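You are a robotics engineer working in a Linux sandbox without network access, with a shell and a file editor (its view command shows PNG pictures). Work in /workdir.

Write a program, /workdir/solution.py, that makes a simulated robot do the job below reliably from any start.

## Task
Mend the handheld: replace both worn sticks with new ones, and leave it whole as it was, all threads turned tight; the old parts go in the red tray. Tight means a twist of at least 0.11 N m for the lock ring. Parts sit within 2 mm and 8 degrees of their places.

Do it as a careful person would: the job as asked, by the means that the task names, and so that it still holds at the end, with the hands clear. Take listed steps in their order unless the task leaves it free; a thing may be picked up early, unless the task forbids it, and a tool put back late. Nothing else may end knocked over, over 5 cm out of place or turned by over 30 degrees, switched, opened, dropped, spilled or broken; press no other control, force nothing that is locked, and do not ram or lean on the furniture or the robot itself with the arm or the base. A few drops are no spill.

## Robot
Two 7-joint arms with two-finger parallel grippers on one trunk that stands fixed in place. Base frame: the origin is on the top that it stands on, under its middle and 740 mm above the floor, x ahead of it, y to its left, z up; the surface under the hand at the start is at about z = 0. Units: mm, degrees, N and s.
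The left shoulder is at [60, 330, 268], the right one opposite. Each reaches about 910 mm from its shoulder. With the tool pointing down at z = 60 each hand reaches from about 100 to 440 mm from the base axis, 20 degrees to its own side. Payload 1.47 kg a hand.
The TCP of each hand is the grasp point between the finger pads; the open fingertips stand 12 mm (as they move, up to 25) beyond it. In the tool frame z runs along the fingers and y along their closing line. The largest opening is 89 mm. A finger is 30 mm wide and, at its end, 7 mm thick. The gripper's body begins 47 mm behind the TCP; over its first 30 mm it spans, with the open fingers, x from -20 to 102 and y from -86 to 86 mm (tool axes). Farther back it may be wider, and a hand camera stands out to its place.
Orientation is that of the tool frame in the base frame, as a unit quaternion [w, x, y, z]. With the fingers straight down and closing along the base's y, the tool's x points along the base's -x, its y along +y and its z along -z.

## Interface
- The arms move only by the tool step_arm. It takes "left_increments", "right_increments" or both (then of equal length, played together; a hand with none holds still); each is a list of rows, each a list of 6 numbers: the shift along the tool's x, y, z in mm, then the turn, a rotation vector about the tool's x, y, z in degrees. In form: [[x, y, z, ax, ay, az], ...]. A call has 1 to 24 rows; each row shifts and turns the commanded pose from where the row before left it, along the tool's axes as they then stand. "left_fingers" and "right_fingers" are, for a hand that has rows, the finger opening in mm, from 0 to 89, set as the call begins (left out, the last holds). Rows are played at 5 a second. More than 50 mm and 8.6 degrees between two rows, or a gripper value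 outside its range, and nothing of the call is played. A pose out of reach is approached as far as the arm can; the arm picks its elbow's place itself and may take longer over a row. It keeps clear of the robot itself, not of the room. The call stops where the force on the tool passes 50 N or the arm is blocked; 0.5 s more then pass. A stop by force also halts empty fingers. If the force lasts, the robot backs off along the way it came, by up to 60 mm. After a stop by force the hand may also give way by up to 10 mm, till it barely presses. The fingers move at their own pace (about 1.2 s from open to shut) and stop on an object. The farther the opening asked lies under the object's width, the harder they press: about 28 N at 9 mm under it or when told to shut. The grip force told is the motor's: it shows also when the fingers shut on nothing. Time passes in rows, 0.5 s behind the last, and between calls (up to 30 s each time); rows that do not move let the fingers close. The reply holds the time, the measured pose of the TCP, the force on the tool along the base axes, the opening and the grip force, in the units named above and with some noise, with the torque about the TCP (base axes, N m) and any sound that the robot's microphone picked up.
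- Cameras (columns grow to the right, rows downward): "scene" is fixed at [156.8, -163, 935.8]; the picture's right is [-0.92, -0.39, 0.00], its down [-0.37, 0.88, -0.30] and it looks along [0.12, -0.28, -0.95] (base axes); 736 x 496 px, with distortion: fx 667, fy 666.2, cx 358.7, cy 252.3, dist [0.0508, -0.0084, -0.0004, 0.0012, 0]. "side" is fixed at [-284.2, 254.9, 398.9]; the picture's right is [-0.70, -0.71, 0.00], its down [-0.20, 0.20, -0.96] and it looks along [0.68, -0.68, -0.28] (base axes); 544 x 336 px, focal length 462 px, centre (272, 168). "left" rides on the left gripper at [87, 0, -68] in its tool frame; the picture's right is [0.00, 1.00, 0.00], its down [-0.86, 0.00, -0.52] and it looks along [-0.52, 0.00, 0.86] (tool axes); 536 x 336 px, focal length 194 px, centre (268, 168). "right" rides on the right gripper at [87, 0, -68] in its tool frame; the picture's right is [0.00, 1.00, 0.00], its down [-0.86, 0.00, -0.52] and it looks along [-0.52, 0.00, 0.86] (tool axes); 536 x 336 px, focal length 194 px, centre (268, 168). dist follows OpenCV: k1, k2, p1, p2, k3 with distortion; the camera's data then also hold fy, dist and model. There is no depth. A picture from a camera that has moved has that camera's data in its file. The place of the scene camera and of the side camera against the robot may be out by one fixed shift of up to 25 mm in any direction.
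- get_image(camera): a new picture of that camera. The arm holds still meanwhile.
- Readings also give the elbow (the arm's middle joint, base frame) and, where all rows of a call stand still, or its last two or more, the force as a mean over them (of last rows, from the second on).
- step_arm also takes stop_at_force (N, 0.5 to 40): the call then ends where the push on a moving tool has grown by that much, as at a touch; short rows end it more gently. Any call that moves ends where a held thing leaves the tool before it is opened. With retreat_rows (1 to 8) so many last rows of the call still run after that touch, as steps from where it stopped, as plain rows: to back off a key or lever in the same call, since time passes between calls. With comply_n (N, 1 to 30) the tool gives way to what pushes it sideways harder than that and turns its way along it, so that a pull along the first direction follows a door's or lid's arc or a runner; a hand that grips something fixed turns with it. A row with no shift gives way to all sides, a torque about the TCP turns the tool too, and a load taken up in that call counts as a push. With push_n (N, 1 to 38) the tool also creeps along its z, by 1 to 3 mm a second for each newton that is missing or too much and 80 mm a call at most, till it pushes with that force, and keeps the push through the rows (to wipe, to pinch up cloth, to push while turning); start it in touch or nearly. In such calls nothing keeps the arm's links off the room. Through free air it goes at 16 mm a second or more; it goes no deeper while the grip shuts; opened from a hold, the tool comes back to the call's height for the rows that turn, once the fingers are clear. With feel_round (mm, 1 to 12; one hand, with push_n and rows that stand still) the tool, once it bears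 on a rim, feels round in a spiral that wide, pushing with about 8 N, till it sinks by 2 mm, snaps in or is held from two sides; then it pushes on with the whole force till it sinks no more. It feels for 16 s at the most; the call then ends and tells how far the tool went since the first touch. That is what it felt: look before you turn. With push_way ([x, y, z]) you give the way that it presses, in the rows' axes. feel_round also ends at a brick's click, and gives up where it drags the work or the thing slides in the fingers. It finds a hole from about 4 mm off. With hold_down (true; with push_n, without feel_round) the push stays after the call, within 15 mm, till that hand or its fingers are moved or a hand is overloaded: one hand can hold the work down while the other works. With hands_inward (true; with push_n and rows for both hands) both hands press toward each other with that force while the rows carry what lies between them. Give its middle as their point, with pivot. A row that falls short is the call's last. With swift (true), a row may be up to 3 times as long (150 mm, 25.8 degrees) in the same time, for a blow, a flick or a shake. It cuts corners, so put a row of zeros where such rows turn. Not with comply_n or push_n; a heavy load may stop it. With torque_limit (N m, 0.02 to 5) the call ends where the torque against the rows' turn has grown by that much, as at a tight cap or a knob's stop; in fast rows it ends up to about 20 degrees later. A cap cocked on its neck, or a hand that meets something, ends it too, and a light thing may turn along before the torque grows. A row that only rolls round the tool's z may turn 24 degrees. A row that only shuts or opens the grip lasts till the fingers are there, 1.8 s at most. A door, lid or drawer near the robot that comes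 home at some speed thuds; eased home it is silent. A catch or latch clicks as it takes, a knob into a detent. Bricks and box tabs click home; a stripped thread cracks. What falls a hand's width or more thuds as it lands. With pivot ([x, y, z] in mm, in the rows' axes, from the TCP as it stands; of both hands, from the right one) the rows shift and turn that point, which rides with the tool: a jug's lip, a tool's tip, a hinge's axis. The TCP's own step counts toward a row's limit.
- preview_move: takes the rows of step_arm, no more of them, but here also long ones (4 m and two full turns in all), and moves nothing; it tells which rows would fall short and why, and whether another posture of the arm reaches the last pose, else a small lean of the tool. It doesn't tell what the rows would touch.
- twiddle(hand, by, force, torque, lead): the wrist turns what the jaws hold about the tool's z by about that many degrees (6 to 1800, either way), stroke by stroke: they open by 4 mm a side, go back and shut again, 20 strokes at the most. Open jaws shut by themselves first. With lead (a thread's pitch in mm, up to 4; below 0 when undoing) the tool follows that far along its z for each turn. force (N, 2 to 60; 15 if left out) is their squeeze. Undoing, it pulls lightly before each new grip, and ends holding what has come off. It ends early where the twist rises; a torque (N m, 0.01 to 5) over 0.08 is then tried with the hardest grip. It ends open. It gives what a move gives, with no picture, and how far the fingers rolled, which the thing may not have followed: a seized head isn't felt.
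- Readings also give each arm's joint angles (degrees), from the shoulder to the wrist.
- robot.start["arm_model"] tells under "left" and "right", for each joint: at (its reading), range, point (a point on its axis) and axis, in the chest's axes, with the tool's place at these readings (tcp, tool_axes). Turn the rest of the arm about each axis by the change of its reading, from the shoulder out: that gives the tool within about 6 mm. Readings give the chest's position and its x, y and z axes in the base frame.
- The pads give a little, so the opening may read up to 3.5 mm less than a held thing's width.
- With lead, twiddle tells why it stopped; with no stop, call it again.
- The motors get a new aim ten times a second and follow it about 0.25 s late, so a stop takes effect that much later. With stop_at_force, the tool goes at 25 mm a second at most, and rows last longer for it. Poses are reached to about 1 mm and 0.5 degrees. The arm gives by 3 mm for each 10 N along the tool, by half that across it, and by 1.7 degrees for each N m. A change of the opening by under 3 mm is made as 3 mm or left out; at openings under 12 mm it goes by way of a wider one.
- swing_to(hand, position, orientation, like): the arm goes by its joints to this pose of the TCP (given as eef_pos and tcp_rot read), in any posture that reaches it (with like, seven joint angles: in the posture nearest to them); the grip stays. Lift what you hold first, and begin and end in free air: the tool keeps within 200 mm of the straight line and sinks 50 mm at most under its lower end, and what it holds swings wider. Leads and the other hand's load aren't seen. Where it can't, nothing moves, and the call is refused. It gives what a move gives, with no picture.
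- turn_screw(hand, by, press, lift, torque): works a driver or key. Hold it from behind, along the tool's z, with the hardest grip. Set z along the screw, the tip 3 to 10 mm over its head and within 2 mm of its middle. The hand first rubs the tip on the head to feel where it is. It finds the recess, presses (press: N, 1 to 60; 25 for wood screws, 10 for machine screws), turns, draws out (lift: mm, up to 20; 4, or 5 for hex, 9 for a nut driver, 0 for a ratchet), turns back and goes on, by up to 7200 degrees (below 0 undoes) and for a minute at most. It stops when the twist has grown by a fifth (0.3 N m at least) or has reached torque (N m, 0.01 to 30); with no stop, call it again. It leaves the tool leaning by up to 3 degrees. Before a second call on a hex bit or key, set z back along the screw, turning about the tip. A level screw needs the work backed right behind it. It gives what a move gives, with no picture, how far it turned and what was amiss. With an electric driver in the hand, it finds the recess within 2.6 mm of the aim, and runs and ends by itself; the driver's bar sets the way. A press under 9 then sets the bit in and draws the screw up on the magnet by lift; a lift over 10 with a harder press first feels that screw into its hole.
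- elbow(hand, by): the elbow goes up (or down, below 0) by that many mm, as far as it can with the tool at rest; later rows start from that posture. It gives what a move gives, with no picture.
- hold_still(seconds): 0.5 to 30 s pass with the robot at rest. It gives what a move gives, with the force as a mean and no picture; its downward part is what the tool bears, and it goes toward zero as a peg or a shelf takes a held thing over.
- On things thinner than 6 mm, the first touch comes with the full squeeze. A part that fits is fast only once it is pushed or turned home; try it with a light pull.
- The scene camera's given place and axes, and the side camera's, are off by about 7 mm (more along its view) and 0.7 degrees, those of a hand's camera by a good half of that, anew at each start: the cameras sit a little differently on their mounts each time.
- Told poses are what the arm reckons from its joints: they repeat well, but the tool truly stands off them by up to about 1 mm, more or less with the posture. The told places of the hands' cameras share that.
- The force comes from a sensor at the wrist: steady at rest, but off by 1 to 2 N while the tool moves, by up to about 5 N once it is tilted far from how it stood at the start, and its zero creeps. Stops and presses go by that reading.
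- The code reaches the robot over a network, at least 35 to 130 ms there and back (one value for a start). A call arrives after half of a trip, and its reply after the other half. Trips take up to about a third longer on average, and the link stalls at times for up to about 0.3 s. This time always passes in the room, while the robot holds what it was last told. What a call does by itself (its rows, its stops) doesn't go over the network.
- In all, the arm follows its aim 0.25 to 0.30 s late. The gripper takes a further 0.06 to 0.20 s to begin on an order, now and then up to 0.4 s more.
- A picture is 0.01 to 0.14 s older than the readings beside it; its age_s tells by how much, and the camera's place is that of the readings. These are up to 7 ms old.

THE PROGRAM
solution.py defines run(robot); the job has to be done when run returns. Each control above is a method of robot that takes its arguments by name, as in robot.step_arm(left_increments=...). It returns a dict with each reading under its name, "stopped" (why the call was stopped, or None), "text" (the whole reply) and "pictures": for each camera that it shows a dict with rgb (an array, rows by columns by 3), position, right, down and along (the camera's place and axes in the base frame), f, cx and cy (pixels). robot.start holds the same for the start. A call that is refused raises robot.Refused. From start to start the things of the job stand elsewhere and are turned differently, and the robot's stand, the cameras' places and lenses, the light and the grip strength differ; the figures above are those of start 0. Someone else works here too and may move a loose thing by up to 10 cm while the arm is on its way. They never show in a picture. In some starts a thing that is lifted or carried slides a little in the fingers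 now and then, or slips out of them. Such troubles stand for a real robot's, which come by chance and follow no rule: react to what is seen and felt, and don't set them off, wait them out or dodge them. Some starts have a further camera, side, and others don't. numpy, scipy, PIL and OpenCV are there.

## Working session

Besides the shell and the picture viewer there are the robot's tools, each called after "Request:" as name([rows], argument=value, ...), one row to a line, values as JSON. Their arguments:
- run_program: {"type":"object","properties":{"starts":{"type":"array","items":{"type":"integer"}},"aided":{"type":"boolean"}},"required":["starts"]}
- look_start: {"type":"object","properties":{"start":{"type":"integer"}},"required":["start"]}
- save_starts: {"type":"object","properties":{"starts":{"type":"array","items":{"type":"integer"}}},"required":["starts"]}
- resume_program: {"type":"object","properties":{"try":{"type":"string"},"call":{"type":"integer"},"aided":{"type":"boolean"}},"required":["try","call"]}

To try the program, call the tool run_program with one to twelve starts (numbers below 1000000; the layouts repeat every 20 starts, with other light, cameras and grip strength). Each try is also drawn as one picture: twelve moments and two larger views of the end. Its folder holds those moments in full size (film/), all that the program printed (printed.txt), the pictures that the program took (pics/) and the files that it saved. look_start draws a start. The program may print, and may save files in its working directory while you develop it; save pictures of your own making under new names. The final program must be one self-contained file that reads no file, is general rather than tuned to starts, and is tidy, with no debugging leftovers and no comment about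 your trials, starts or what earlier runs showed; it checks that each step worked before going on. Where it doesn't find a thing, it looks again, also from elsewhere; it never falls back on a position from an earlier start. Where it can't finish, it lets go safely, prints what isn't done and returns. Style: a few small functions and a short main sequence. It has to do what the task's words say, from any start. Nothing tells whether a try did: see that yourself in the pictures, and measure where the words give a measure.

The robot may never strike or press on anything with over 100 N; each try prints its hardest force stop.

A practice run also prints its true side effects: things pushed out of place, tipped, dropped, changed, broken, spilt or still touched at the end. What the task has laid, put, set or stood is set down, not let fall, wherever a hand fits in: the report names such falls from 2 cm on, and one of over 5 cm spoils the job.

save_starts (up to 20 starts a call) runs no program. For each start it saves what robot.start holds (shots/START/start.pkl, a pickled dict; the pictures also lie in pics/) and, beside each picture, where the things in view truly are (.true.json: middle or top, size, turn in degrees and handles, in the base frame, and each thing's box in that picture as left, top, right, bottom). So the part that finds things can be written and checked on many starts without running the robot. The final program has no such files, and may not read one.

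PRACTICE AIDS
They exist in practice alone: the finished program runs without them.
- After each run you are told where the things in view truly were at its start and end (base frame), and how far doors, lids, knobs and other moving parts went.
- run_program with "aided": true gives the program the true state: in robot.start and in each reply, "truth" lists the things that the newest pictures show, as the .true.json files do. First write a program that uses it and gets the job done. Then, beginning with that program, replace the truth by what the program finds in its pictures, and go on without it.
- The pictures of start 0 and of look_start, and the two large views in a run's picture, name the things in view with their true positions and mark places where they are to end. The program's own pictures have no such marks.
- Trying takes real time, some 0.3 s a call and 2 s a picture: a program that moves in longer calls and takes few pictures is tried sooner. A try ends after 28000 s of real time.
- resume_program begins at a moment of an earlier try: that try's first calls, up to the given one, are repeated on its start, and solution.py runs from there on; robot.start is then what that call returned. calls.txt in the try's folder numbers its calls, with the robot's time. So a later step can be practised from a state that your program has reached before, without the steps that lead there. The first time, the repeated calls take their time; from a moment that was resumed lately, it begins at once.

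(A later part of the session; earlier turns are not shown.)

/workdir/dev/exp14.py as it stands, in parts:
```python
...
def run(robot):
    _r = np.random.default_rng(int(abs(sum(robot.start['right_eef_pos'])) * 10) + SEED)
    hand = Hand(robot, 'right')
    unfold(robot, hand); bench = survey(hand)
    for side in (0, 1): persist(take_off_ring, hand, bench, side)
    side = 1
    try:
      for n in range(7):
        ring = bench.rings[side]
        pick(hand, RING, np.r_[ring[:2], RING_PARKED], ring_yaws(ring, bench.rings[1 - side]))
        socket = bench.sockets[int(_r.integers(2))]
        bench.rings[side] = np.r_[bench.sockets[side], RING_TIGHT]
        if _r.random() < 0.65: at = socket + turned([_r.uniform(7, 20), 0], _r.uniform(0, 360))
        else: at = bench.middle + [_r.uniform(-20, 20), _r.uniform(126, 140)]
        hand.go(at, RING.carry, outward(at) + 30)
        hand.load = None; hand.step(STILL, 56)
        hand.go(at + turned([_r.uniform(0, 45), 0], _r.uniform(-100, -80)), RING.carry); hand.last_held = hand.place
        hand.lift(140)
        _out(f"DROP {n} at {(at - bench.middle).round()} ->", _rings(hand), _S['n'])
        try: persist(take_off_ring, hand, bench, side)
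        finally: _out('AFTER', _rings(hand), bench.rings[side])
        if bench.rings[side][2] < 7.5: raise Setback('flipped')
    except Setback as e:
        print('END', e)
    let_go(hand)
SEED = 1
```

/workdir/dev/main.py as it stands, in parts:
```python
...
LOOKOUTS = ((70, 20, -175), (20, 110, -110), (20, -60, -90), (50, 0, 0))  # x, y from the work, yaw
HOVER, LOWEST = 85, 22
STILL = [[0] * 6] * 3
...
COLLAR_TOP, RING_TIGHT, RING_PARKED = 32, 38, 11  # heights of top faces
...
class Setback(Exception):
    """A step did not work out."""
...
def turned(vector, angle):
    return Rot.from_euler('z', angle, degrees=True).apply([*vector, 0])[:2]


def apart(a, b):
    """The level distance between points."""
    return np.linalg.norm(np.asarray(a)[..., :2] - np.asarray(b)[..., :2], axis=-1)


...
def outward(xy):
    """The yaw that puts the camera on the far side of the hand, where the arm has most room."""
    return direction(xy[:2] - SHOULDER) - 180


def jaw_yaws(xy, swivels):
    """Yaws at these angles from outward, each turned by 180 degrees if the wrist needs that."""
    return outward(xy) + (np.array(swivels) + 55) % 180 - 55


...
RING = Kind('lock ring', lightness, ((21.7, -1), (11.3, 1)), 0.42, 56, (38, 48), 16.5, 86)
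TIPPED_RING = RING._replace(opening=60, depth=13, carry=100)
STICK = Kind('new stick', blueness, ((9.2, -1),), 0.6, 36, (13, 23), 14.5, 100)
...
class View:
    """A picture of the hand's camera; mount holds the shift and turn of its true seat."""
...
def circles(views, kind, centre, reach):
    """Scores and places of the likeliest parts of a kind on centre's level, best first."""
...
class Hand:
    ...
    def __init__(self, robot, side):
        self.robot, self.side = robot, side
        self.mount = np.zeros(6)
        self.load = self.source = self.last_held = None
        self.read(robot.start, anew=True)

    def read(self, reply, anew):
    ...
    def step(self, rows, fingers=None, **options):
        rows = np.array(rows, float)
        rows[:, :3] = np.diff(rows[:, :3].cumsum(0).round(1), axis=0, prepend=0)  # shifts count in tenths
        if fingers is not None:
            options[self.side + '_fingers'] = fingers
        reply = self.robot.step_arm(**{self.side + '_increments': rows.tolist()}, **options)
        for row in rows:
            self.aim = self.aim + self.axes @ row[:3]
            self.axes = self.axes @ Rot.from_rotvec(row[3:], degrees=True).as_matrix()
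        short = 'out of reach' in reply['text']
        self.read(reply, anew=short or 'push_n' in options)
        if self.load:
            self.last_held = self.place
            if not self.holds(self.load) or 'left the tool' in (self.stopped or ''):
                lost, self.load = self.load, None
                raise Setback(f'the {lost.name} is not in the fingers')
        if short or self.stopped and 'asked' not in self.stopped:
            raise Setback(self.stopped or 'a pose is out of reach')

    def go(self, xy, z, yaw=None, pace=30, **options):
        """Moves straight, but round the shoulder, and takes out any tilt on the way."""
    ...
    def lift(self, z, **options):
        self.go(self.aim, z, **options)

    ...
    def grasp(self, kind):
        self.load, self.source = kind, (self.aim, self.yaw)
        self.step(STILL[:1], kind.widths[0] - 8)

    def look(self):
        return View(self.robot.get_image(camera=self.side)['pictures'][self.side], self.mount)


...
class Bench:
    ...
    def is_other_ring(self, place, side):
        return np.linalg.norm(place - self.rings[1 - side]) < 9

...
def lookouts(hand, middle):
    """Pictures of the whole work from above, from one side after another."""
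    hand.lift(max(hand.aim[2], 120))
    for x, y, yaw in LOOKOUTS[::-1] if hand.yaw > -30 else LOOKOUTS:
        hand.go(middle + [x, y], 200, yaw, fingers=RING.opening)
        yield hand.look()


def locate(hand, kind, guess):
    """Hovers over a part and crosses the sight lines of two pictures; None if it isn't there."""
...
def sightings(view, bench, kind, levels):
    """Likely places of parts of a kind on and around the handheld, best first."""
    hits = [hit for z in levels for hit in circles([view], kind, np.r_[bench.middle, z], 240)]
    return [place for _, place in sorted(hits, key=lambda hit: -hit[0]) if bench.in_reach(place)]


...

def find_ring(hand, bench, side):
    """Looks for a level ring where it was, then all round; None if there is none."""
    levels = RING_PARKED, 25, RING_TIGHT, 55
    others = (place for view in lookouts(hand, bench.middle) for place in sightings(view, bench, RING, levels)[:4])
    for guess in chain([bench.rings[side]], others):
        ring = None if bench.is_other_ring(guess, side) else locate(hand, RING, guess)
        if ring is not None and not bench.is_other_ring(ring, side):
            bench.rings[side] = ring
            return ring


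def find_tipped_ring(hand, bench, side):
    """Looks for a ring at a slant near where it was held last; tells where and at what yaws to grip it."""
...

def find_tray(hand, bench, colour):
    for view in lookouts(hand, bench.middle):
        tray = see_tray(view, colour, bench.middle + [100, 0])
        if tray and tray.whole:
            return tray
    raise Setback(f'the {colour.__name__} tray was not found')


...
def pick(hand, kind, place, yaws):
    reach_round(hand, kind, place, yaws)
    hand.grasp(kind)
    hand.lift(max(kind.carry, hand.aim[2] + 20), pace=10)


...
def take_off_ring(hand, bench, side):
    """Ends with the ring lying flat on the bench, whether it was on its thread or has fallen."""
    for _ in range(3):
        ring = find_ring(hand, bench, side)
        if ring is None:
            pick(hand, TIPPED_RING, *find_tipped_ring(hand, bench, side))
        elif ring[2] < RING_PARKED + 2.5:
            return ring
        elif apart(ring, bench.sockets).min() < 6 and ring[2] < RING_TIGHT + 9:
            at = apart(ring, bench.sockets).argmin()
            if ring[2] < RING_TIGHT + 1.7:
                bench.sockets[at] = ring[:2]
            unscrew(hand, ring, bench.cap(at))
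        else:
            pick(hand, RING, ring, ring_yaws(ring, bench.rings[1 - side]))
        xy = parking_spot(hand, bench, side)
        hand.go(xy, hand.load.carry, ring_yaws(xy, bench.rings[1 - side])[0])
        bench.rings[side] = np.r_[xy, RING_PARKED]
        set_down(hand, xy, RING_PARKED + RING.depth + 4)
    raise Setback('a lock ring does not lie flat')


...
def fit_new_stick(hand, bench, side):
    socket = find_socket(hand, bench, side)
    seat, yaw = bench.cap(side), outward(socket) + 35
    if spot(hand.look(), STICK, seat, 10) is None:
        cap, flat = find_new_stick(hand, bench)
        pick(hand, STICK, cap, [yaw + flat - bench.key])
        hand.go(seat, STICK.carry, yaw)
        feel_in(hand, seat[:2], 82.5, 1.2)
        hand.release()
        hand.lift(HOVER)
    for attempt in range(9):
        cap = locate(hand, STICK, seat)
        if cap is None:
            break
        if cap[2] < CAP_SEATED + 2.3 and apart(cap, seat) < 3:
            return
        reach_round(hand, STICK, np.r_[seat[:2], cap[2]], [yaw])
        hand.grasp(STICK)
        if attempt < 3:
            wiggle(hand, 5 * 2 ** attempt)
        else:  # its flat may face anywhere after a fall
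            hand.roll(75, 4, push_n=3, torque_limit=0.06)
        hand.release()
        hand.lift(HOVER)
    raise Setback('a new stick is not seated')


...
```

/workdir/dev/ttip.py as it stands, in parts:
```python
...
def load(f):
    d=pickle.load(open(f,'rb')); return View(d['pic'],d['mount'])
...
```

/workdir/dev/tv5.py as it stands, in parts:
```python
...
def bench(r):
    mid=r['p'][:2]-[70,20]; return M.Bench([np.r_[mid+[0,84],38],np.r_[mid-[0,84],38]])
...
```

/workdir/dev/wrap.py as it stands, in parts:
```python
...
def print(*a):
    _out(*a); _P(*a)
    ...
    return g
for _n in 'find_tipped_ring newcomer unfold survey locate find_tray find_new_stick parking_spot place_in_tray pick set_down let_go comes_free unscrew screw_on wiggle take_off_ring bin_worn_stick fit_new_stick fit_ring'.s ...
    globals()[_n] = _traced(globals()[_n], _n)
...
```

```bash
cd /workdir; grep -A22 "^DROP 2" runs/047_start320/log.txt | cut -c1-200; echo; grep -A16 "^DROP 3" runs/047_start331/log.txt | cut -c1-200; echo; grep -A16 "^DROP 4" runs/047_start326/log.txt | cut -c1-200
```

```text
DROP 2 at [-11. -85.] -> [([220.0, -131.0, 6.0], 0), ([233.0, -388.0, 45.0], 42)] 83
 428.9 #084 .locate lock -> None | p=[ 243.7 -387.8   84.6] yaw=-153 w=55.7 fz=-0.4 tq=0.01 | lock[-10.7  -0.2  45. ]y-118t42 worn[-2.7 -0.2 32. ]y-88t0
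 438.5 #087 .locate lock -> [ 220.7 -130.8   10.5] | p=[ 226.1 -131.    85.3] yaw=-86 w=55.7 fz=-0.1 tq=0.01 | lock[-0.7 -0.2  6. ]y-84t0
 439.4 #088 .locate lock -> None | p=[ 238.7 -143.9   85.1] yaw=-89 w=55.7 fz=-0.1 tq=0.01 | lock[-18.7  12.9   6. ]y-84t0
 446.1 #091 .locate lock -> [ 220.5 -130.9   10. ] | p=[ 220.5 -127.1   85.6] yaw=-174 w=55.7 fz=-0.1 tq=0.01 | lock[-0.5 -0.1  6. ]y-84t0
 447.0 #092 .locate lock -> None | p=[ 228.3 -129.2   85.4] yaw=-175 w=55.7 fz=-0.5 tq=0.0 | lock[-8.3 -1.8  6. ]y-84t0
 459.5 #096 .locate lock -> [ 220.5 -130.9    9.6] | p=[ 220.5 -127.5   85.4] yaw=-175 w=55.7 fz=-0.4 tq=0.01 | lock[-0.5 -0.1  6. ]y-84t0
 460.5 #097 .locate lock -> None | p=[ 220.2 -148.4   85.1] yaw=-176 w=55.7 fz=-0.3 tq=0.0 | lock[-0.2 17.4  6. ]y-84t0
 463.1 #098 .locate lock -> None | p=[ 239.  -399.6   84.6] yaw=-156 w=55.7 fz=-0.3 tq=0.01 | lock[ -8.  -10.4  47. ]y-150t52 worn[ 2.   0.6 37. ]y-87t43
 470.3 #101 .find_tipped_ring RAISED Setback('a lock ring was not found') | p=[ 234.9 -400.4  139.2] yaw=-137 w=55.7 fz=0.0 tq=0.01 | lock[-3.9 -9.6 47. ]y-150t52 worn[ 6.1  1.4 37. ]y-87t43
 470.3 #101 take_off_ring RAISED Setback('a lock ring was not found') | p=[ 234.9 -400.4  139.2] yaw=-137 w=55.7 fz=0.0 tq=0.01 | lock[-3.9 -9.6 47. ]y-150t52 worn[ 6.1  1.4 37. ]y-87t43
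take_off_ring: a lock ring was not found
 488.1 #101 let_go  -> None | p=[ 234.6 -400.1  139.2] yaw=-137 w=55.7 fz=-0.1 tq=0.01 | lock[-3.6 -9.9 47. ]y-150t52 worn[ 6.4  1.1 37. ]y-87t43
 489.1 #102 .locate lock -> None | p=[ 243.7 -388.9   84.9] yaw=-153 w=55.7 fz=-0.1 tq=0.02 | lock[-12.7 -21.1  47. ]y-150t52 worn[ -2.7 -10.1  37. ]y-87t43
 498.0 #105 .locate lock -> [ 220.3 -130.8   10.1] | p=[ 230.1 -132.1   84.9] yaw=-86 w=55.7 fz=-0.1 tq=0.01 | lock[-0.3 -0.2  6. ]y-84t0
 498.9 #106 .locate lock -> None | p=[ 236.9 -144.9   84.8] yaw=-89 w=55.7 fz=-0.6 tq=0.01 | lock[-16.9  13.9   6. ]y-84t0
 505.6 #109 .locate lock -> [ 220.6 -130.8   10.3] | p=[ 220.4 -127.5   84.7] yaw=-174 w=55.7 fz=0.1 tq=0.01 | lock[-0.6 -0.2  6. ]y-84t0
 506.7 #110 .locate lock -> None | p=[ 226.6 -129.2   84.7] yaw=-175 w=55.7 fz=0.0 tq=0.01 | lock[-6.6 -1.8  6. ]y-84t0
 520.5 #114 .locate lock -> [ 220.5 -130.8   10.3] | p=[ 219.7 -127.    84.6] yaw=-175 w=55.7 fz=-0.2 tq=0.01 | lock[-0.5 -0.2  6. ]y-84t0
 521.4 #115 .locate lock -> None | p=[ 218.4 -148.9   84.3] yaw=-176 w=55.7 fz=-0.1 tq=0.0 | lock[ 1.6 17.9  6. ]y-84t0
 529.0 #118 .find_tipped_ring RAISED Setback('a lock ring was not found') | p=[ 234.8 -399.9  138.7] yaw=-137 w=55.7 fz=-0.2 tq=0.02 | lock[ -3.8 -10.1  47. ]y-150t52 worn[ 6.2  0.9 37. ]y-87t43
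 529.0 #118 take_off_ring RAISED Setback('a lock ring was not found') | p=[ 234.8 -399.9  138.7] yaw=-137 w=55.7 fz=-0.2 tq=0.02 | lock[ -3.8 -10.1  47. ]y-150t52 worn[ 6.2  0.9 37. ]y-87t43
take_off_ring: a lock ring was not found

DROP 3 at [-2. 92.] -> [([169.0, -129.0, 6.0], 0), ([190.0, -211.0, 46.0], 42)] 90
 480.9 #091 .locate lock -> None | p=[ 192.9 -388.1   85.1] yaw=-159 w=56.3 fz=-0.2 tq=0.0 | worn[-2.9  0.1 32. ]y-90t0
 489.5 #094 .locate lock -> [ 169.2 -129.5   10.5] | p=[ 173.9 -129.1   85. ] yaw=-77 w=56.3 fz=0.0 tq=-0.01 | lock[-0.2  0.5  6. ]y-82t0
 490.4 #095 .locate lock -> None | p=[ 187.5 -145.2   85. ] yaw=-80 w=56.3 fz=0.0 tq=-0.01 | lock[-18.5  16.2   6. ]y-82t0
 497.0 #098 .locate lock -> None | p=[ 189.9 -204.4   90.1] yaw=-182 w=56.3 fz=0.0 tq=0.0 | lock[ 0.1 -6.6 46. ]y-28t42 worn[ -0.9 -15.6  32. ]y-90t0
 498.0 #099 .locate lock -> None | p=[ 186.1 -213.3   85.2] yaw=-183 w=56.3 fz=0.1 tq=0.0 | lock[ 3.9  2.3 46. ]y-28t42 worn[ 2.9 -6.7 32. ]y-90t0
 502.6 #101 .locate lock -> [ 168.9 -128.4   10.5] | p=[ 173.3 -126.4   84.8] yaw=-74 w=56.3 fz=0.1 tq=0.0 | lock[0.1 0.4 6. ]y-80t0
 512.2 #104 .locate lock -> None | p=[ 192.5 -170.5   84.5] yaw=-85 w=56.3 fz=0.3 tq=-0.01 | lock[ 2.5 10.5 15. ]y51t176
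 516.3 #106 .locate lock -> [ 195.9 -160.    15.4] | p=[ 194.9 -154.3   84.7] yaw=-174 w=56.3 fz=0.1 tq=0.0 | lock[-0.9  0.  15. ]y51t176
 520.4 #106 ..touch  -> 48.9 | p=[ 195.8 -159.6   48.9] yaw=-128 w=56.3 fz=0.9 tq=0.0 | lock[-0.8 -0.4 15. ]y51t176
 525.0 #106 ..touch  -> 48.6 | p=[ 195.8 -160.    48.6] yaw=-153 w=56.3 fz=1.0 tq=0.0 | lock[-0.8  0.  15. ]y51t176
 531.8 #106 ..touch  -> 32.7 | p=[ 195.5 -159.9   32.7] yaw=-104 w=56.3 fz=0.6 tq=0.0 | lock[-0.5 -0.1 15. ]y51t176
 534.9 #106 .pick lock -> None | p=[ 195.9 -160.    85.9] yaw=-104 w=44.4 fz=-0.3 tq=0.0 | lock[-0.9 -1.  67. ]y50t176
 535.9 #107 .parking_spot  -> [ 233.9 -117.2] | p=[ 221.8 -181.2   86.5] yaw=-90 w=44.4 fz=-0.1 tq=-0.01 | lock[-0.8 -0.8 67. ]y63t176
 541.7 #107 ..touch  -> 26.0 | p=[ 234.4 -116.7   26. ] yaw=-129 w=44.0 fz=-0.1 tq=0.0 | lock[-0.4 -0.3  7. ]y25t177
 543.8 #107 .set_down  -> None | p=[ 234.1 -117.2   85. ] yaw=-129 w=56.1 fz=0.4 tq=-0.01 | lock[-0.1  0.2  6. ]y26t180
 548.8 #109 .locate lock -> [ 234.7 -117.5    8.7] | p=[ 233.9 -117.7   85.1] yaw=-174 w=56.1 fz=0.0 tq=0.0 | lock[-0.7  0.5  6. ]y26t180

DROP 4 at [ 12. -77.] -> [([270.0, -31.0, 6.0], 0), ([305.0, -280.0, 45.0], 37)] 120
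 609.5 #122 .locate lock -> None | p=[ 305.  -281.1   85.2] yaw=-215 w=55.6 fz=-0.4 tq=0.02 | lock[ 0.   1.1 45. ]y-32t37 worn[-16.   -7.9  32. ]y-90t0
 614.6 #124 .locate lock -> None | p=[ 307.8 -276.2   89.8] yaw=-213 w=55.6 fz=-0.5 tq=0.0 | lock[-2.8 -3.8 45. ]y-32t37 worn[-18.8 -12.8  32. ]y-90t0
 620.5 #126 .locate lock -> [269.7 -30.7  10.1] | p=[274.4 -29.4  85.2] yaw=-82 w=55.6 fz=-0.3 tq=0.0 | lock[ 0.3 -0.3  6. ]y-91t0
 626.2 #128 .locate lock -> None | p=[ 304.7 -282.1   84.9] yaw=-214 w=55.6 fz=-0.6 tq=0.0 | lock[ 0.3  2.1 45. ]y-32t37 worn[-15.7  -6.9  32. ]y-90t0
 634.9 #131 .locate lock -> [269.9 -30.6  10.1] | p=[268.4 -25.1  85.2] yaw=-170 w=55.6 fz=-0.5 tq=0.0 | lock[ 0.1 -0.4  6. ]y-91t0
 639.8 #133 .locate lock -> None | p=[ 306.1 -287.4   84.7] yaw=-125 w=55.6 fz=-0.1 tq=0.0 | lock[-1.1  7.4 45. ]y-32t37 worn[-17.1  -1.6  32. ]y-90t0
 643.9 #135 .locate lock -> None | p=[ 303.9 -282.2   85.2] yaw=-214 w=55.6 fz=-0.4 tq=0.0 | lock[ 1.1  2.2 45. ]y-32t37 worn[-14.9  -6.8  32. ]y-90t0
 644.9 #136 .locate lock -> None | p=[ 306.3 -291.7   85. ] yaw=-216 w=55.6 fz=-0.6 tq=0.0 | lock[-1.3 11.7 45. ]y-32t37 worn[-17.3   2.7  32. ]y-90t0
 645.9 #137 .locate lock -> None | p=[ 306.3 -275.5   90.1] yaw=-213 w=55.6 fz=-0.5 tq=0.0 | lock[-1.3 -4.5 45. ]y-32t37 worn[-17.3 -13.5  32. ]y-90t0
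 659.1 #140 .locate lock -> [269.9 -30.3  10.3] | p=[268.7 -25.1  85. ] yaw=-171 w=55.6 fz=-0.4 tq=-0.01 | lock[ 0.1 -0.7  6. ]y-91t0
 665.0 #142 .locate lock -> [ 307.7 -282.3   43.6] | p=[ 299.9 -275.8   84.8] yaw=-124 w=55.6 fz=-0.6 tq=0.01 | lock[-2.7 -0.7 45. ]y-33t39 worn[-18.7  -6.7  32. ]y-91t0
 670.1 #142 ..touch  -> 59.8 | p=[ 306.9 -281.2   59.8] yaw=-169 w=55.6 fz=-0.3 tq=0.0 | lock[-1.9 -1.8 45. ]y-33t39 worn[-17.9  -7.8  32. ]y-91t0
 672.5 #142 .pick lock -> None | p=[ 306.5 -281.5   85.8] yaw=-169 w=44.0 fz=-1.0 tq=0.0 | lock[-2.5 -0.5 71. ]y-34t40 worn[-16.5  -7.5  32. ]y-90t0
 675.4 #143 .parking_spot  -> [333.8 -18.7] | p=[321.6 -79.1  85.9] yaw=-88 w=44.0 fz=-0.8 tq=-0.01 | lock[ 0.4 -1.9 71. ]y47t40
 681.0 #143 ..touch  -> 32.3 | p=[333.8 -17.8  32.3] yaw=-131 w=44.0 fz=-0.1 tq=0.0 | lock[-0.8 -2.2 18. ]y3t39
 683.3 #143 .set_down  -> None | p=[333.3 -17.6  85.5] yaw=-131 w=55.6 fz=-0.4 tq=0.0 | lock[-2.3 -4.4  6. ]y9t0
```

```bash
cd /workdir; python3 - <<'EOF'
s = open('dev/main.py').read()
def rep(a, b, n=1):
    global s
    assert s.count(a) == n, (s.count(a), a)
    s = s.replace(a, b)
rep("HOVER, LOWEST = 85, 22", "HOVER, LOWEST = 95, 22")
rep("        self.mount = np.zeros(6)\n", "        self.mount, self.dropped = np.zeros(6), False\n")
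rep("lost, self.load = self.load, None\n", "lost, self.load, self.dropped = self.load, None, True\n")
rep("        self.load, self.source = kind, (self.aim, self.yaw)\n", "        self.load, self.source, self.dropped = kind, (self.aim, self.yaw), False\n")
a, b = s.index("def find_ring("), s.index("def find_tray(")
s = s[:a] + '''def fallen_rings(hand, near):
    """Rings at any slant round a point, best first: their places and, unless level, the way they face."""
    pivot, views, hits = np.r_[near[:2], 35], [], []
    hand.lift(140)
    for yaw in jaw_yaws(pivot, (-45, 10, 65)):
        hand.go(pivot, 140, yaw, fingers=RING.opening)
        views.append(hand.look())
    for tilt, facing in [(0, 0), *product((25, 42), range(0, 360, 15))]:
        turn = Rot.from_rotvec([*turned([0, tilt], facing), 0], degrees=True).as_matrix()
        tipped = [view.tipped(pivot, turn) for view in views]
        hits += [(score, pivot + turn @ (place - pivot), facing if tilt else None) for rise in range(-56, 57, 4)
                 for score, place in circles(tipped, RING, pivot + [0, 0, rise], 70)]
    while hits:
        _, place, facing = max(hits, key=lambda hit: hit[0])
        yield place, facing
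        hits = [hit for hit in hits if apart(hit[1], place) > 25]


def ring_guesses(hand, bench, side):
    if hand.dropped:
        yield from fallen_rings(hand, hand.last_held)
    yield bench.rings[side], None
    for view in lookouts(hand, bench.middle):
        for place in sightings(view, bench, RING, (RING_PARKED, 25, RING_TIGHT, 55))[:4]:
            yield place, None
    yield from fallen_rings(hand, bench.rings[side])


def find_ring(hand, bench, side):
    """The ring's place and, unless it is level, the way it faces."""
    for guess, facing in ring_guesses(hand, bench, side):
        if not bench.is_other_ring(guess, side):
            ring = locate(hand, RING, guess) if facing is None else guess
            if ring is not None and not bench.is_other_ring(ring, side):
                bench.rings[side] = ring
                return ring, facing
    raise Setback('a lock ring was not found')


''' + s[b:]
rep('''        ring = find_ring(hand, bench, side)
        if ring is None:
            pick(hand, TIPPED_RING, *find_tipped_ring(hand, bench, side))
''', '''        ring, facing = find_ring(hand, bench, side)
        if facing is not None:
            across = jaw_yaws(ring, facing - outward(ring) + np.array([0, 12, -12]))
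            pick(hand, TIPPED_RING, ring + [*turned([3, 0], facing), 0], across)
''')
rep('''    ring = find_ring(hand, bench, side)
    if total < 540 or ring is None or ring[2] > RING_TIGHT + 2:
''', '''    ring, _ = find_ring(hand, bench, side)
    if total < 540 or ring[2] > RING_TIGHT + 2:
''')
open('dev/main.py', 'w').write(s)
w = open('dev/wrap.py').read().replace("'find_tipped_ring newcomer unfold", "'find_ring newcomer unfold")
open('dev/wrap.py', 'w').write(w)
EOF
cat > dev/tfall.py <<'EOF'
import sys,glob,pickle; sys.path.insert(0,'dev')
from main import *
from multiprocessing import Pool
np.set_printoptions(precision=0,suppress=True,linewidth=200)
cv2.setNumThreads(1)
def job(fs):
    ds=[pickle.load(open(f,'rb')) for f in fs]; views=[View(d['pic'],d['mount']) for d in ds]
    pivot=np.r_[ds[0]['p'][:2],35]; hits=[]; K=RING._replace(least=0.25)
    for tilt, facing in [(0, 0), *product((25, 42), range(0, 360, 15))]:
        turn = Rot.from_rotvec([*turned([0, tilt], facing), 0], degrees=True).as_matrix()
        tipped = [view.tipped(pivot, turn) for view in views]
        hits += [(score, pivot + turn @ (place - pivot), (tilt,facing)) for rise in range(-56, 57, 4) for score, place in circles(tipped, K, pivot + [0, 0, rise], 70)]
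    out=fs[0][9:21]
    for _ in range(3):
        if not hits: break
        s,place,f=max(hits,key=lambda h:h[0]); hits=[h for h in hits if apart(h[1],place)>25]
        t=[x for x in ds[0]['truth'] or [] if x['name']=='lock ring' and apart(x['centre'],place)<14]
        out+=f" | {s:.2f} {f} z{place[2]:.0f} "+(f"T{t[0]['tilt']}" if t else f'FALSE{place}')
    return out
if __name__=='__main__':
    fs=sorted(glob.glob(sys.argv[1])); jobs=[fs[i:i+3] for i in range(0,len(fs),3)]
    with Pool(4) as p:
        for o in p.imap(job,jobs): print(o)
EOF
nproc; OMP_NUM_THREADS=1 OPENBLAS_NUM_THREADS=1 python3 dev/tfall.py 'runs/047*/*find_tipped_ring.pkl'
```

```text
2
start320/044 | 0.60 (42, 75) z49 T42 | 0.25 (42, 315) z16 FALSE[ 274. -417.   16.]
start320/076 | 0.78 (42, 15) z49 T42
start320/099 | 0.34 (42, 240) z46 T52 | 0.26 (25, 75) z42 FALSE[ 245. -391.   42.] | 0.25 (42, 300) z15 FALSE[ 271. -419.   15.]
start320/116 | 0.34 (42, 240) z51 T52 | 0.27 (42, 30) z52 FALSE[ 251. -394.   52.]
start320/133 | 0.34 (42, 240) z47 T52 | 0.26 (42, 15) z51 FALSE[ 250. -395.   51.]
start320/150 | 0.34 (42, 240) z53 T52
start320/167 | 0.35 (42, 240) z53 T52 | 0.25 (42, 30) z51 FALSE[ 250. -394.   51.] | 0.25 (25, 300) z15 FALSE[ 272. -417.   15.]
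start321/032 | 0.54 (42, 255) z47 T42
start321/053 | 0.71 (42, 315) z49 T42
start321/086 | 0.47 (42, 225) z47 T37
start321/107 | 0.46 (42, 180) z55 T41
start321/130 | 0.50 (42, 270) z52 T38
start321/155 | 0.65 (42, 0) z50 T41
start323/031 | 0.57 (42, 255) z51 T38 | 0.26 (42, 330) z16 FALSE[ 324. -417.   16.]
start323/054 | 0.55 (42, 285) z48 T37
start323/080 | 0.65 (42, 15) z49 T40
start323/102 | 0.47 (25, 240) z46 T38
start323/156 | 0.63 (42, 60) z49 T39
start326/033 | 0.56 (42, 270) z49 T39
start326/058 | 0.75 (42, 345) z49 T37
start326/080 | 0.54 (42, 255) z48 T38
start326/113 | 0.69 (42, 60) z49 T42
start326/173 | 0.79 (42, 75) z51 T39
start331/033 | 0.53 (25, 165) z49 T37
start331/057 | 0.80 (0, 0) z11 T0 | 0.58 (42, 75) z22 T49 | 0.27 (42, 270) z28 FALSE[ 191. -213.   28.]
start331/083 | 0.78 (42, 90) z24 T41 | 0.76 (0, 0) z11 T0 | 0.30 (42, 195) z27 FALSE[ 198. -220.   27.]
start331/141 | 0.82 (0, 0) z11 T0 | 0.48 (42, 105) z19 T138 | 0.26 (42, 240) z30 FALSE[ 194. -214.   30.]
start331/173 | 0.76 (25, 90) z23 T140 | 0.74 (0, 0) z11 T0 | 0.26 (42, 75) z35 FALSE[ 189. -218.   35.]
```

```bash
cd /workdir; python3 - <<'EOF'
s = open('dev/main.py').read()
s = s.replace("TIPPED_RING = RING._replace(opening=60,", "TIPPED_RING = RING._replace(least=0.37, opening=60,")
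s = s.replace("circles(tipped, RING, pivot", "circles(tipped, TIPPED_RING, pivot")
open('dev/main.py', 'w').write(s)
e = open('dev/exp14.py').read()
e = e.replace("hand.last_held = hand.place\n        hand.lift(140)\n", "hand.last_held, hand.dropped = hand.place, True\n        hand.lift(140)\n").replace("SEED = 1", "SEED = 2")
e = e.replace("if _r.random() < 0.65: at = socket + turned([_r.uniform(7, 20), 0], _r.uniform(0, 360))\n        else: at = bench.middle + [_r.uniform(-20, 20), _r.uniform(126, 140)]",
 "u = _r.random()\n        if u < 0.5: at = socket + turned([_r.uniform(0, 32), 0], _r.uniform(0, 360))\n        elif u < 0.75: at = bench.middle + [_r.uniform(0, 25), _r.uniform(-70, 70)]\n        else: at = bench.middle + [_r.uniform(0, 40), _r.uniform(126, 160)]")
e = e.replace("range(7)", "range(9)")
open('dev/exp14.py', 'w').write(e)
EOF
cat dev/main.py dev/wrap.py dev/exp14.py > solution.py; python3 -c "import solution"
```

```text
(no output)
```

Request:
run_program(starts=[320,322,327,329,331,333], aided=true)

```text
start 320: the program ran to its end; ended at 802 s after 480 calls; force stops 0; side effects: none; picture: runs/048_start320/film.png
truly, at the start (base frame, mm): new stick middle [344.0, -170.0, 22.0], turned -70.0 degrees; new stick middle [363.0, -220.0, 22.0], turned -70.0 degrees; lock ring middle [242.0, -221.0, 33.0], turned -90.0 degrees; lock ring middle [242.0, -389.0, 33.0], turned -90.0 degrees; worn stick middle [240.0, -221.0, 32.0], turned -90.0 degrees; worn stick middle [240.0, -389.0, 32.0], turned -90.0 degrees; red tray top [378.0, -414.0, 4.0], turned -91.0 degrees; drift logger middle [438.0, 52.0, 33.0], turned -90.0 degrees; blue plug middle [320.0, -54.0, 6.0], turned -180.0 degrees; green tray middle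 [355.0, -194.0, 6.0], turned -70.0 degrees; wiring chart middle [586.0, 135.0, 133.0], turned -90.0 degrees; red plug middle [277.0, -54.0, 6.0], turned -180.0 degrees; yellow plug middle [234.0, -54.0, 6.0], turned -180.0 degrees; handheld middle [230.0, -305.0, 20.0], turned -90.0 degrees; leaflet middle [568.0, -347.0, 133.0], turned -88.0 degrees; green plug middle [191.0, -54.0, 6.0], turned -180.0 degrees
truly, at the end (base frame, mm): new stick middle [344.0, -170.0, 22.0], turned -70.0 degrees; new stick middle [363.0, -220.0, 22.0], turned -70.0 degrees; lock ring middle [223.0, -129.0, 6.0], turned -82.0 degrees; lock ring middle [276.0, -112.0, 6.0], turned -95.0 degrees; worn stick middle [239.0, -220.0, 32.0], turned -90.0 degrees; worn stick middle [240.0, -389.0, 32.0], turned -90.0 degrees; red tray top [378.0, -414.0, 4.0], turned -91.0 degrees; red plug middle [277.0, -55.0, 6.0], turned -176.0 degrees; yellow plug middle [234.0, -54.0, 6.0], turned -180.0 degrees; blue plug middle [320.0, -54.0, 6.0], turned -180.0 degrees; green plug middle [191.0, -54.0, 6.0], turned -180.0 degrees; green tray middle [355.0, -194.0, 6.0], turned -70.0 degrees; handheld middle [230.0, -304.0, 20.0], turned -90.0 degrees; drift logger middle [438.0, 52.0, 33.0], turned -90.0 degrees; red tray middle [378.0, -414.0, 9.0], turned -91.0 degrees; stick jig middle [438.0, 218.0, 45.0], turned -90.0 degrees
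take_off_ring: something is in the way of the lock ring
take_off_ring: the lock ring is not in the fingers
END flipped

start 322: the program ran to its end; ended at 728 s after 420 calls; force stops 0; side effects: none; picture: runs/048_start322/film.png
truly, at the start (base frame, mm): new stick middle [352.0, -82.0, 22.0], turned -71.0 degrees; new stick middle [369.0, -133.0, 22.0], turned -71.0 degrees; lock ring middle [242.0, -121.0, 33.0], turned -90.0 degrees; lock ring middle [242.0, -289.0, 33.0], turned -90.0 degrees; worn stick middle [240.0, -121.0, 32.0], turned -90.0 degrees; worn stick middle [240.0, -289.0, 32.0], turned -90.0 degrees; red tray top [394.0, -251.0, 4.0], turned 149.0 degrees; green tray middle [362.0, -107.0, 6.0], turned -71.0 degrees; leaflet middle [584.0, -235.0, 133.0], turned -90.0 degrees; blue plug middle [320.0, 46.0, 6.0], turned -180.0 degrees; drift logger middle [438.0, 152.0, 33.0], turned -90.0 degrees; red tray middle [394.0, -251.0, 9.0], turned 149.0 degrees; red plug middle [277.0, 46.0, 6.0], turned -180.0 degrees; yellow plug middle [234.0, 46.0, 6.0], turned -180.0 degrees; handheld middle [230.0, -205.0, 20.0], turned -90.0 degrees; wiring chart middle [586.0, 235.0, 133.0], turned -90.0 degrees
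truly, at the end (base frame, mm): new stick middle [352.0, -82.0, 22.0], turned -71.0 degrees; new stick middle [369.0, -133.0, 22.0], turned -71.0 degrees; lock ring middle [221.0, -32.0, 6.0], turned -92.0 degrees; lock ring middle [285.0, -17.0, 6.0], turned 159.0 degrees; worn stick middle [239.0, -122.0, 32.0], turned -90.0 degrees; worn stick middle [240.0, -290.0, 32.0], turned -90.0 degrees; red tray top [394.0, -251.0, 4.0], turned 149.0 degrees; red plug middle [277.0, 46.0, 6.0], turned -177.0 degrees; blue plug middle [320.0, 46.0, 6.0], turned -180.0 degrees; yellow plug middle [234.0, 46.0, 6.0], turned -180.0 degrees; green plug middle [191.0, 46.0, 6.0], turned -180.0 degrees; green tray middle [362.0, -107.0, 6.0], turned -71.0 degrees; handheld middle [230.0, -205.0, 20.0], turned -90.0 degrees; drift logger middle [438.0, 152.0, 33.0], turned -90.0 degrees; red tray middle [394.0, -251.0, 9.0], turned 149.0 degrees; stick jig middle [438.0, 318.0, 45.0], turned -90.0 degrees

start 327: the program ran to its end; ended at 503 s after 280 calls; force stops 0; side effects: none; picture: runs/048_start327/film.png
truly, at the start (base frame, mm): new stick middle [403.0, -170.0, 22.0], turned -72.0 degrees; new stick middle [419.0, -222.0, 22.0], turned -72.0 degrees; lock ring middle [292.0, -221.0, 33.0], turned -90.0 degrees; lock ring middle [292.0, -389.0, 33.0], turned -90.0 degrees; worn stick middle [290.0, -221.0, 32.0], turned -90.0 degrees; worn stick middle [290.0, -389.0, 32.0], turned -90.0 degrees; red tray top [408.0, -363.0, 4.0], turned -100.0 degrees; blue plug middle [370.0, -55.0, 6.0], turned -180.0 degrees; red plug middle [327.0, -55.0, 6.0], turned -180.0 degrees; drift logger middle [488.0, 52.0, 33.0], turned -90.0 degrees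; yellow plug middle [284.0, -55.0, 6.0], turned -180.0 degrees; leaflet middle [604.0, -357.0, 133.0], turned -91.0 degrees; red tray middle [408.0, -363.0, 9.0], turned -100.0 degrees; green tray middle [413.0, -195.0, 6.0], turned -72.0 degrees; green plug middle [241.0, -55.0, 6.0], turned -180.0 degrees; handheld middle [280.0, -305.0, 20.0], turned -90.0 degrees
truly, at the end (base frame, mm): new stick middle [404.0, -171.0, 22.0], turned -72.0 degrees; new stick middle [420.0, -222.0, 22.0], turned -72.0 degrees; lock ring middle [271.0, -131.0, 6.0], turned -91.0 degrees; lock ring middle [303.0, -150.0, 12.0], turned -17.0 degrees; worn stick middle [289.0, -221.0, 32.0], turned -90.0 degrees; worn stick middle [291.0, -390.0, 32.0], turned -90.0 degrees; red tray top [408.0, -363.0, 4.0], turned -100.0 degrees; red plug middle [327.0, -55.0, 6.0], turned -180.0 degrees; yellow plug middle [284.0, -55.0, 6.0], turned -180.0 degrees; green tray middle [414.0, -196.0, 6.0], turned -72.0 degrees; blue plug middle [370.0, -55.0, 6.0], turned -180.0 degrees; green plug middle [241.0, -55.0, 6.0], turned -180.0 degrees; handheld middle [280.0, -305.0, 20.0], turned -90.0 degrees; red tray middle [408.0, -363.0, 9.0], turned -100.0 degrees; drift logger middle [488.0, 52.0, 33.0], turned -90.0 degrees; leaflet middle [604.0, -357.0, 133.0], turned -91.0 degrees
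take_off_ring: the fingers do not fit round the lock ring
take_off_ring: the fingers do not fit round the lock ring
take_off_ring: the fingers do not fit round the lock ring
take_off_ring: the fingers do not fit round the lock ring
take_off_ring: the fingers do not fit round the lock ring
END take_off_ring failed

start 329: the program ran to its end; ended at 726 s after 457 calls; force stops 0; side effects: none; picture: runs/048_start329/film.png
truly, at the start (base frame, mm): new stick middle [394.0, -142.0, 22.0], turned -90.0 degrees; new stick middle [394.0, -196.0, 22.0], turned -90.0 degrees; lock ring middle [292.0, -171.0, 33.0], turned -90.0 degrees; lock ring middle [292.0, -339.0, 33.0], turned -90.0 degrees; worn stick middle [290.0, -171.0, 32.0], turned -90.0 degrees; worn stick middle [290.0, -339.0, 32.0], turned -90.0 degrees; red tray top [407.0, -310.0, 4.0], turned -90.0 degrees; blue plug middle [370.0, -5.0, 6.0], turned -180.0 degrees; red plug middle [327.0, -5.0, 6.0], turned -180.0 degrees; yellow plug middle [284.0, -5.0, 6.0], turned -180.0 degrees; drift logger middle [488.0, 102.0, 33.0], turned -90.0 degrees; green tray middle [396.0, -169.0, 6.0], turned -90.0 degrees; green plug middle [241.0, -5.0, 6.0], turned -180.0 degrees; red tray middle [407.0, -310.0, 9.0], turned -90.0 degrees; leaflet middle [583.0, -265.0, 133.0], turned -96.0 degrees; handheld middle [280.0, -255.0, 20.0], turned -90.0 degrees
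truly, at the end (base frame, mm): new stick middle [395.0, -143.0, 22.0], turned -90.0 degrees; new stick middle [395.0, -197.0, 22.0], turned -90.0 degrees; lock ring middle [268.0, -82.0, 6.0], turned -84.0 degrees; lock ring middle [326.0, -85.0, 6.0], turned 85.0 degrees; worn stick middle [289.0, -171.0, 32.0], turned -89.0 degrees; worn stick middle [291.0, -338.0, 32.0], turned -90.0 degrees; red tray top [407.0, -310.0, 4.0], turned -90.0 degrees; red plug middle [327.0, -5.0, 6.0], turned -180.0 degrees; yellow plug middle [284.0, -5.0, 6.0], turned -180.0 degrees; blue plug middle [370.0, -5.0, 6.0], turned -180.0 degrees; green plug middle [241.0, -5.0, 6.0], turned -180.0 degrees; green tray middle [397.0, -170.0, 6.0], turned -90.0 degrees; handheld middle [280.0, -255.0, 20.0], turned -90.0 degrees; drift logger middle [488.0, 102.0, 33.0], turned -90.0 degrees; red tray middle [407.0, -310.0, 9.0], turned -90.0 degrees; leaflet middle [583.0, -265.0, 133.0], turned -96.0 degrees
take_off_ring: something is in the way of the lock ring
take_off_ring: a lock ring was not found
take_off_ring: the fingers do not fit round the lock ring
take_off_ring: something is in the way of the lock ring
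END flipped

start 331: the program ran to its end; ended at 268 s after 163 calls; force stops 0; side effects: none; picture: runs/048_start331/film.png
truly, at the start (base frame, mm): new stick middle [295.0, -164.0, 22.0], turned -86.0 degrees; new stick middle [299.0, -218.0, 22.0], turned -86.0 degrees; lock ring middle [192.0, -221.0, 33.0], turned -90.0 degrees; lock ring middle [192.0, -389.0, 33.0], turned -90.0 degrees; worn stick middle [190.0, -221.0, 32.0], turned -90.0 degrees; worn stick middle [190.0, -389.0, 32.0], turned -90.0 degrees; red tray top [301.0, -410.0, 4.0], turned -90.0 degrees; leaflet middle [464.0, -340.0, 133.0], turned -88.0 degrees; drift logger middle [388.0, 52.0, 33.0], turned -90.0 degrees; wiring chart middle [536.0, 135.0, 133.0], turned -90.0 degrees; blue plug middle [270.0, -55.0, 6.0], turned -180.0 degrees; red plug middle [227.0, -55.0, 6.0], turned -180.0 degrees; green tray middle [299.0, -191.0, 6.0], turned -86.0 degrees; yellow plug middle [184.0, -55.0, 6.0], turned -180.0 degrees; stick jig middle [388.0, 218.0, 45.0], turned -90.0 degrees; green plug middle [141.0, -55.0, 6.0], turned -180.0 degrees
truly, at the end (base frame, mm): new stick middle [300.0, -169.0, 22.0], turned -87.0 degrees; new stick middle [303.0, -222.0, 22.0], turned -87.0 degrees; lock ring middle [170.0, -132.0, 6.0], turned -81.0 degrees; lock ring middle [226.0, -146.0, 6.0], turned -31.0 degrees; worn stick middle [189.0, -221.0, 32.0], turned -90.0 degrees; worn stick middle [191.0, -389.0, 32.0], turned -90.0 degrees; red tray top [301.0, -410.0, 4.0], turned -90.0 degrees; red plug middle [227.0, -55.0, 6.0], turned -180.0 degrees; green tray middle [303.0, -195.0, 6.0], turned -87.0 degrees; yellow plug middle [184.0, -55.0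, 6.0], turned -180.0 degrees; blue plug middle [270.0, -55.0, 6.0], turned -180.0 degrees; green plug middle [141.0, -55.0, 6.0], turned -180.0 degrees; handheld middle [180.0, -305.0, 20.0], turned -90.0 degrees; drift logger middle [388.0, 52.0, 33.0], turned -90.0 degrees; red tray middle [301.0, -410.0, 9.0], turned -90.0 degrees; leaflet middle [464.0, -340.0, 133.0], turned -88.0 degrees
END flipped

start 333: the program ran to its end; ended at 443 s after 244 calls; force stops 0; side effects: none; picture: runs/048_start333/film.png
truly, at the start (base frame, mm): new stick middle [305.0, -76.0, 22.0], turned -93.0 degrees; new stick middle [302.0, -130.0, 22.0], turned -93.0 degrees; lock ring middle [192.0, -121.0, 33.0], turned -90.0 degrees; lock ring middle [192.0, -289.0, 33.0], turned -90.0 degrees; worn stick middle [190.0, -121.0, 32.0], turned -90.0 degrees; worn stick middle [190.0, -289.0, 32.0], turned -90.0 degrees; red tray top [289.0, -251.0, 4.0], turned -80.0 degrees; leaflet middle [475.0, -247.0, 133.0], turned -86.0 degrees; green tray middle [305.0, -103.0, 6.0], turned -93.0 degrees; blue plug middle [270.0, 45.0, 6.0], turned -180.0 degrees; drift logger middle [388.0, 152.0, 33.0], turned -90.0 degrees; yellow plug middle [184.0, 45.0, 6.0], turned -180.0 degrees; red tray middle [289.0, -251.0, 9.0], turned -80.0 degrees; wiring chart middle [536.0, 235.0, 133.0], turned -90.0 degrees; handheld middle [180.0, -205.0, 20.0], turned -90.0 degrees; green plug middle [141.0, 45.0, 6.0], turned -180.0 degrees
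truly, at the end (base frame, mm): new stick middle [305.0, -76.0, 22.0], turned -93.0 degrees; new stick middle [303.0, -130.0, 22.0], turned -93.0 degrees; lock ring middle [171.0, -30.0, 6.0], turned -95.0 degrees; lock ring middle [241.0, -297.0, 19.0], turned 78.0 degrees; worn stick middle [190.0, -121.0, 32.0], turned -90.0 degrees; worn stick middle [190.0, -290.0, 32.0], turned -90.0 degrees; red tray top [291.0, -252.0, 4.0], turned -79.0 degrees; red tray middle [291.0, -252.0, 9.0], turned -79.0 degrees; handheld middle [180.0, -205.0, 20.0], turned -90.0 degrees; green tray middle [306.0, -103.0, 6.0], turned -93.0 degrees; leaflet middle [475.0, -247.0, 133.0], turned -86.0 degrees; stick jig middle [388.0, 318.0, 45.0], turned -90.0 degrees; wiring chart middle [536.0, 235.0, 133.0], turned -90.0 degrees; drift logger middle [388.0, 152.0, 33.0], turned -90.0 degrees; red plug middle [227.0, 45.0, 6.0], turned -180.0 degrees; blue plug middle [270.0, 45.0, 6.0], turned -180.0 degrees
take_off_ring: the lock ring is not in the fingers
take_off_ring: the fingers do not fit round the lock ring
take_off_ring: the fingers do not fit round the lock ring
take_off_ring: the fingers do not fit round the lock ring
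take_off_ring: something is in the way of the lock ring
END take_off_ring failed
```

```bash
cd /workdir; for r in runs/048*; do echo == $r; grep -E "^DROP|^AFTER|^END|CRASH|^take_off" $r/log.txt | sed -E 's/np.float64//g; s/array//g; s/\.0,/,/g; s/\.0\]/]/g; s/\(\[[0-9]+, -[0-9]+, 6\], 0\), //' | awk '/^DROP/{printf "\n%s", $0; next}{printf "  %s", $0}' | cut -c1-220; echo; done
```

```text
== runs/048_start320

DROP 0 at [25. 67.] -> [([296, -237, 18], 41)] 17  AFTER [([275, -128, 6], 0)] [ 275.5 -127.4   10. ]
DROP 1 at [ 9. 82.] -> [([253, -222, 45], 40)] 25  AFTER [([275, -123, 6], 0)] [ 275.2 -123.     9.8]
DROP 2 at [  0. -97.] -> [([241, -400, 45], 40)] 33  AFTER [([288, -111, 6], 0)] [ 288.  -110.5    9.2]
DROP 3 at [11. 37.] -> [([254, -267, 33], 0)] 41  AFTER [([282, -116, 6], 0)] [ 281.7 -115.9    9.5]
DROP 4 at [ 16. -44.] -> [([259, -348, 33], 0)] 51  AFTER [([281, -117, 6], 0)] [ 281.7 -116.3   10. ]
DROP 5 at [ 38. 142.] -> [([285, -116, 6], 0)] 61  AFTER [([285, -116, 6], 0)] [ 285.6 -115.8    9.4]
DROP 6 at [  3. 101.] -> [([261, -172, 19], 42)] 68  take_off_ring: something is in the way of the lock ring  AFTER [([275, -124, 6], 0)] [ 275.4 -123.9    9.8]
DROP 7 at [ 21. 135.] -> [([258, -124, 12], 163)] 95  take_off_ring: the lock ring is not in the fingers  AFTER [] [ 278.5 -120.7    7.7]
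DROP 8 at [ 28. 144.] -> [([276, -112, 6], 180)] 106  AFTER [([276, -112, 6], 180)] [ 276.1 -111.5    5.6]  END flipped

== runs/048_start322

DROP 0 at [  6. -81.] -> [([249, -286, 45], 42)] 17  AFTER [([280, -23, 6], 0)] [281.2 -24.2  10.1]
DROP 1 at [-29.  82.] -> [([215, -125, 46], 32)] 25  AFTER [([290, -9, 6], 0)] [291.7  -9.5   9.3]
DROP 2 at [ 1. 79.] -> [([245, -130, 45], 41)] 33  AFTER [([291, -7, 6], 0)] [292.7  -7.6   9.7]
DROP 3 at [ 6. 66.] -> [([247, -142, 44], 37)] 41  AFTER [([290, -10, 6], 0)] [291.6 -10.4  10.2]
DROP 4 at [ 24. -52.] -> [([267, -258, 33], 0)] 49  AFTER [([284, -18, 6], 0)] [284.7 -18.7  10.1]
DROP 5 at [ 19. -96.] -> [([277, -306, 27], 42)] 59  AFTER [([280, -32, 6], 0)] [280.9 -32.1  10.1]
DROP 6 at [ 1. 80.] -> [([243, -125, 47], 31)] 67  AFTER [([291, -8, 6], 0)] [292.1  -8.6   9.8]
DROP 7 at [  4. 147.] -> [([246, -59, 15], 4)] 75  AFTER [([286, -17, 6], 0)] [286.9 -17.3  10.2]
DROP 8 at [ 22. -40.] -> [([263, -245, 33], 0)] 85  AFTER [([285, -17, 6], 0)] [286.3 -17.6   9.7]

== runs/048_start327

DROP 0 at [14. 72.] -> [([308, -233, 45], 37)] 17  AFTER [([327, -127, 6], 0)] [ 327.1 -127.    10. ]
DROP 1 at [ 7. 62.] -> [([299, -245, 44], 36)] 25  AFTER [([345, -113, 6], 0)] [ 345.2 -113.9    9.2]
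DROP 2 at [ 10. 155.] -> [([303, -150, 12], 17)] 33  take_off_ring: the fingers do not fit round the lock ring  take_off_ring: the fingers do not fit round the lock ring  take_off_ring: the fingers do not fit round the l

== runs/048_start329

DROP 0 at [ -0. -82.] -> [([293, -339, 36], 0)] 17  AFTER [([333, -81, 6], 0)] [332.5 -80.7  10.2]
DROP 1 at [  4. -52.] -> [([295, -307, 35], 8)] 27  AFTER [([338, -85, 6], 0)] [337.2 -84.8   9.8]
DROP 2 at [21. 88.] -> [([342, -163, 19], 45)] 37  take_off_ring: something is in the way of the lock ring  take_off_ring: a lock ring was not found  take_off_ring: the fingers do not fit round the lock ring  take_off_ri
DROP 3 at [  4. 135.] -> [([292, -90, 14], 155)] 115  AFTER [([326, -85, 6], 180)] [325.4 -84.7   5.5]  END flipped

== runs/048_start331

DROP 0 at [ 6. -0.] -> [([198, -304, 33], 0)] 17  AFTER [([233, -117, 6], 0)] [ 234.  -116.8   10.9]
DROP 1 at [ 32. 135.] -> [([226, -146, 6], 180)] 27  AFTER [([226, -146, 6], 180)] [ 225.8 -146.1    5.7]  END flipped

== runs/048_start333

DROP 0 at [25. 71.] -> [([244, -136, 19], 42)] 17  AFTER [([233, -38, 6], 0)] [232.3 -38.   10.5]
DROP 1 at [ 21. -73.] -> [([235, -278, 27], 38)] 25  take_off_ring: the lock ring is not in the fingers  take_off_ring: the fingers do not fit round the lock ring  take_off_ring: the fingers do not fit round the lock rin
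```

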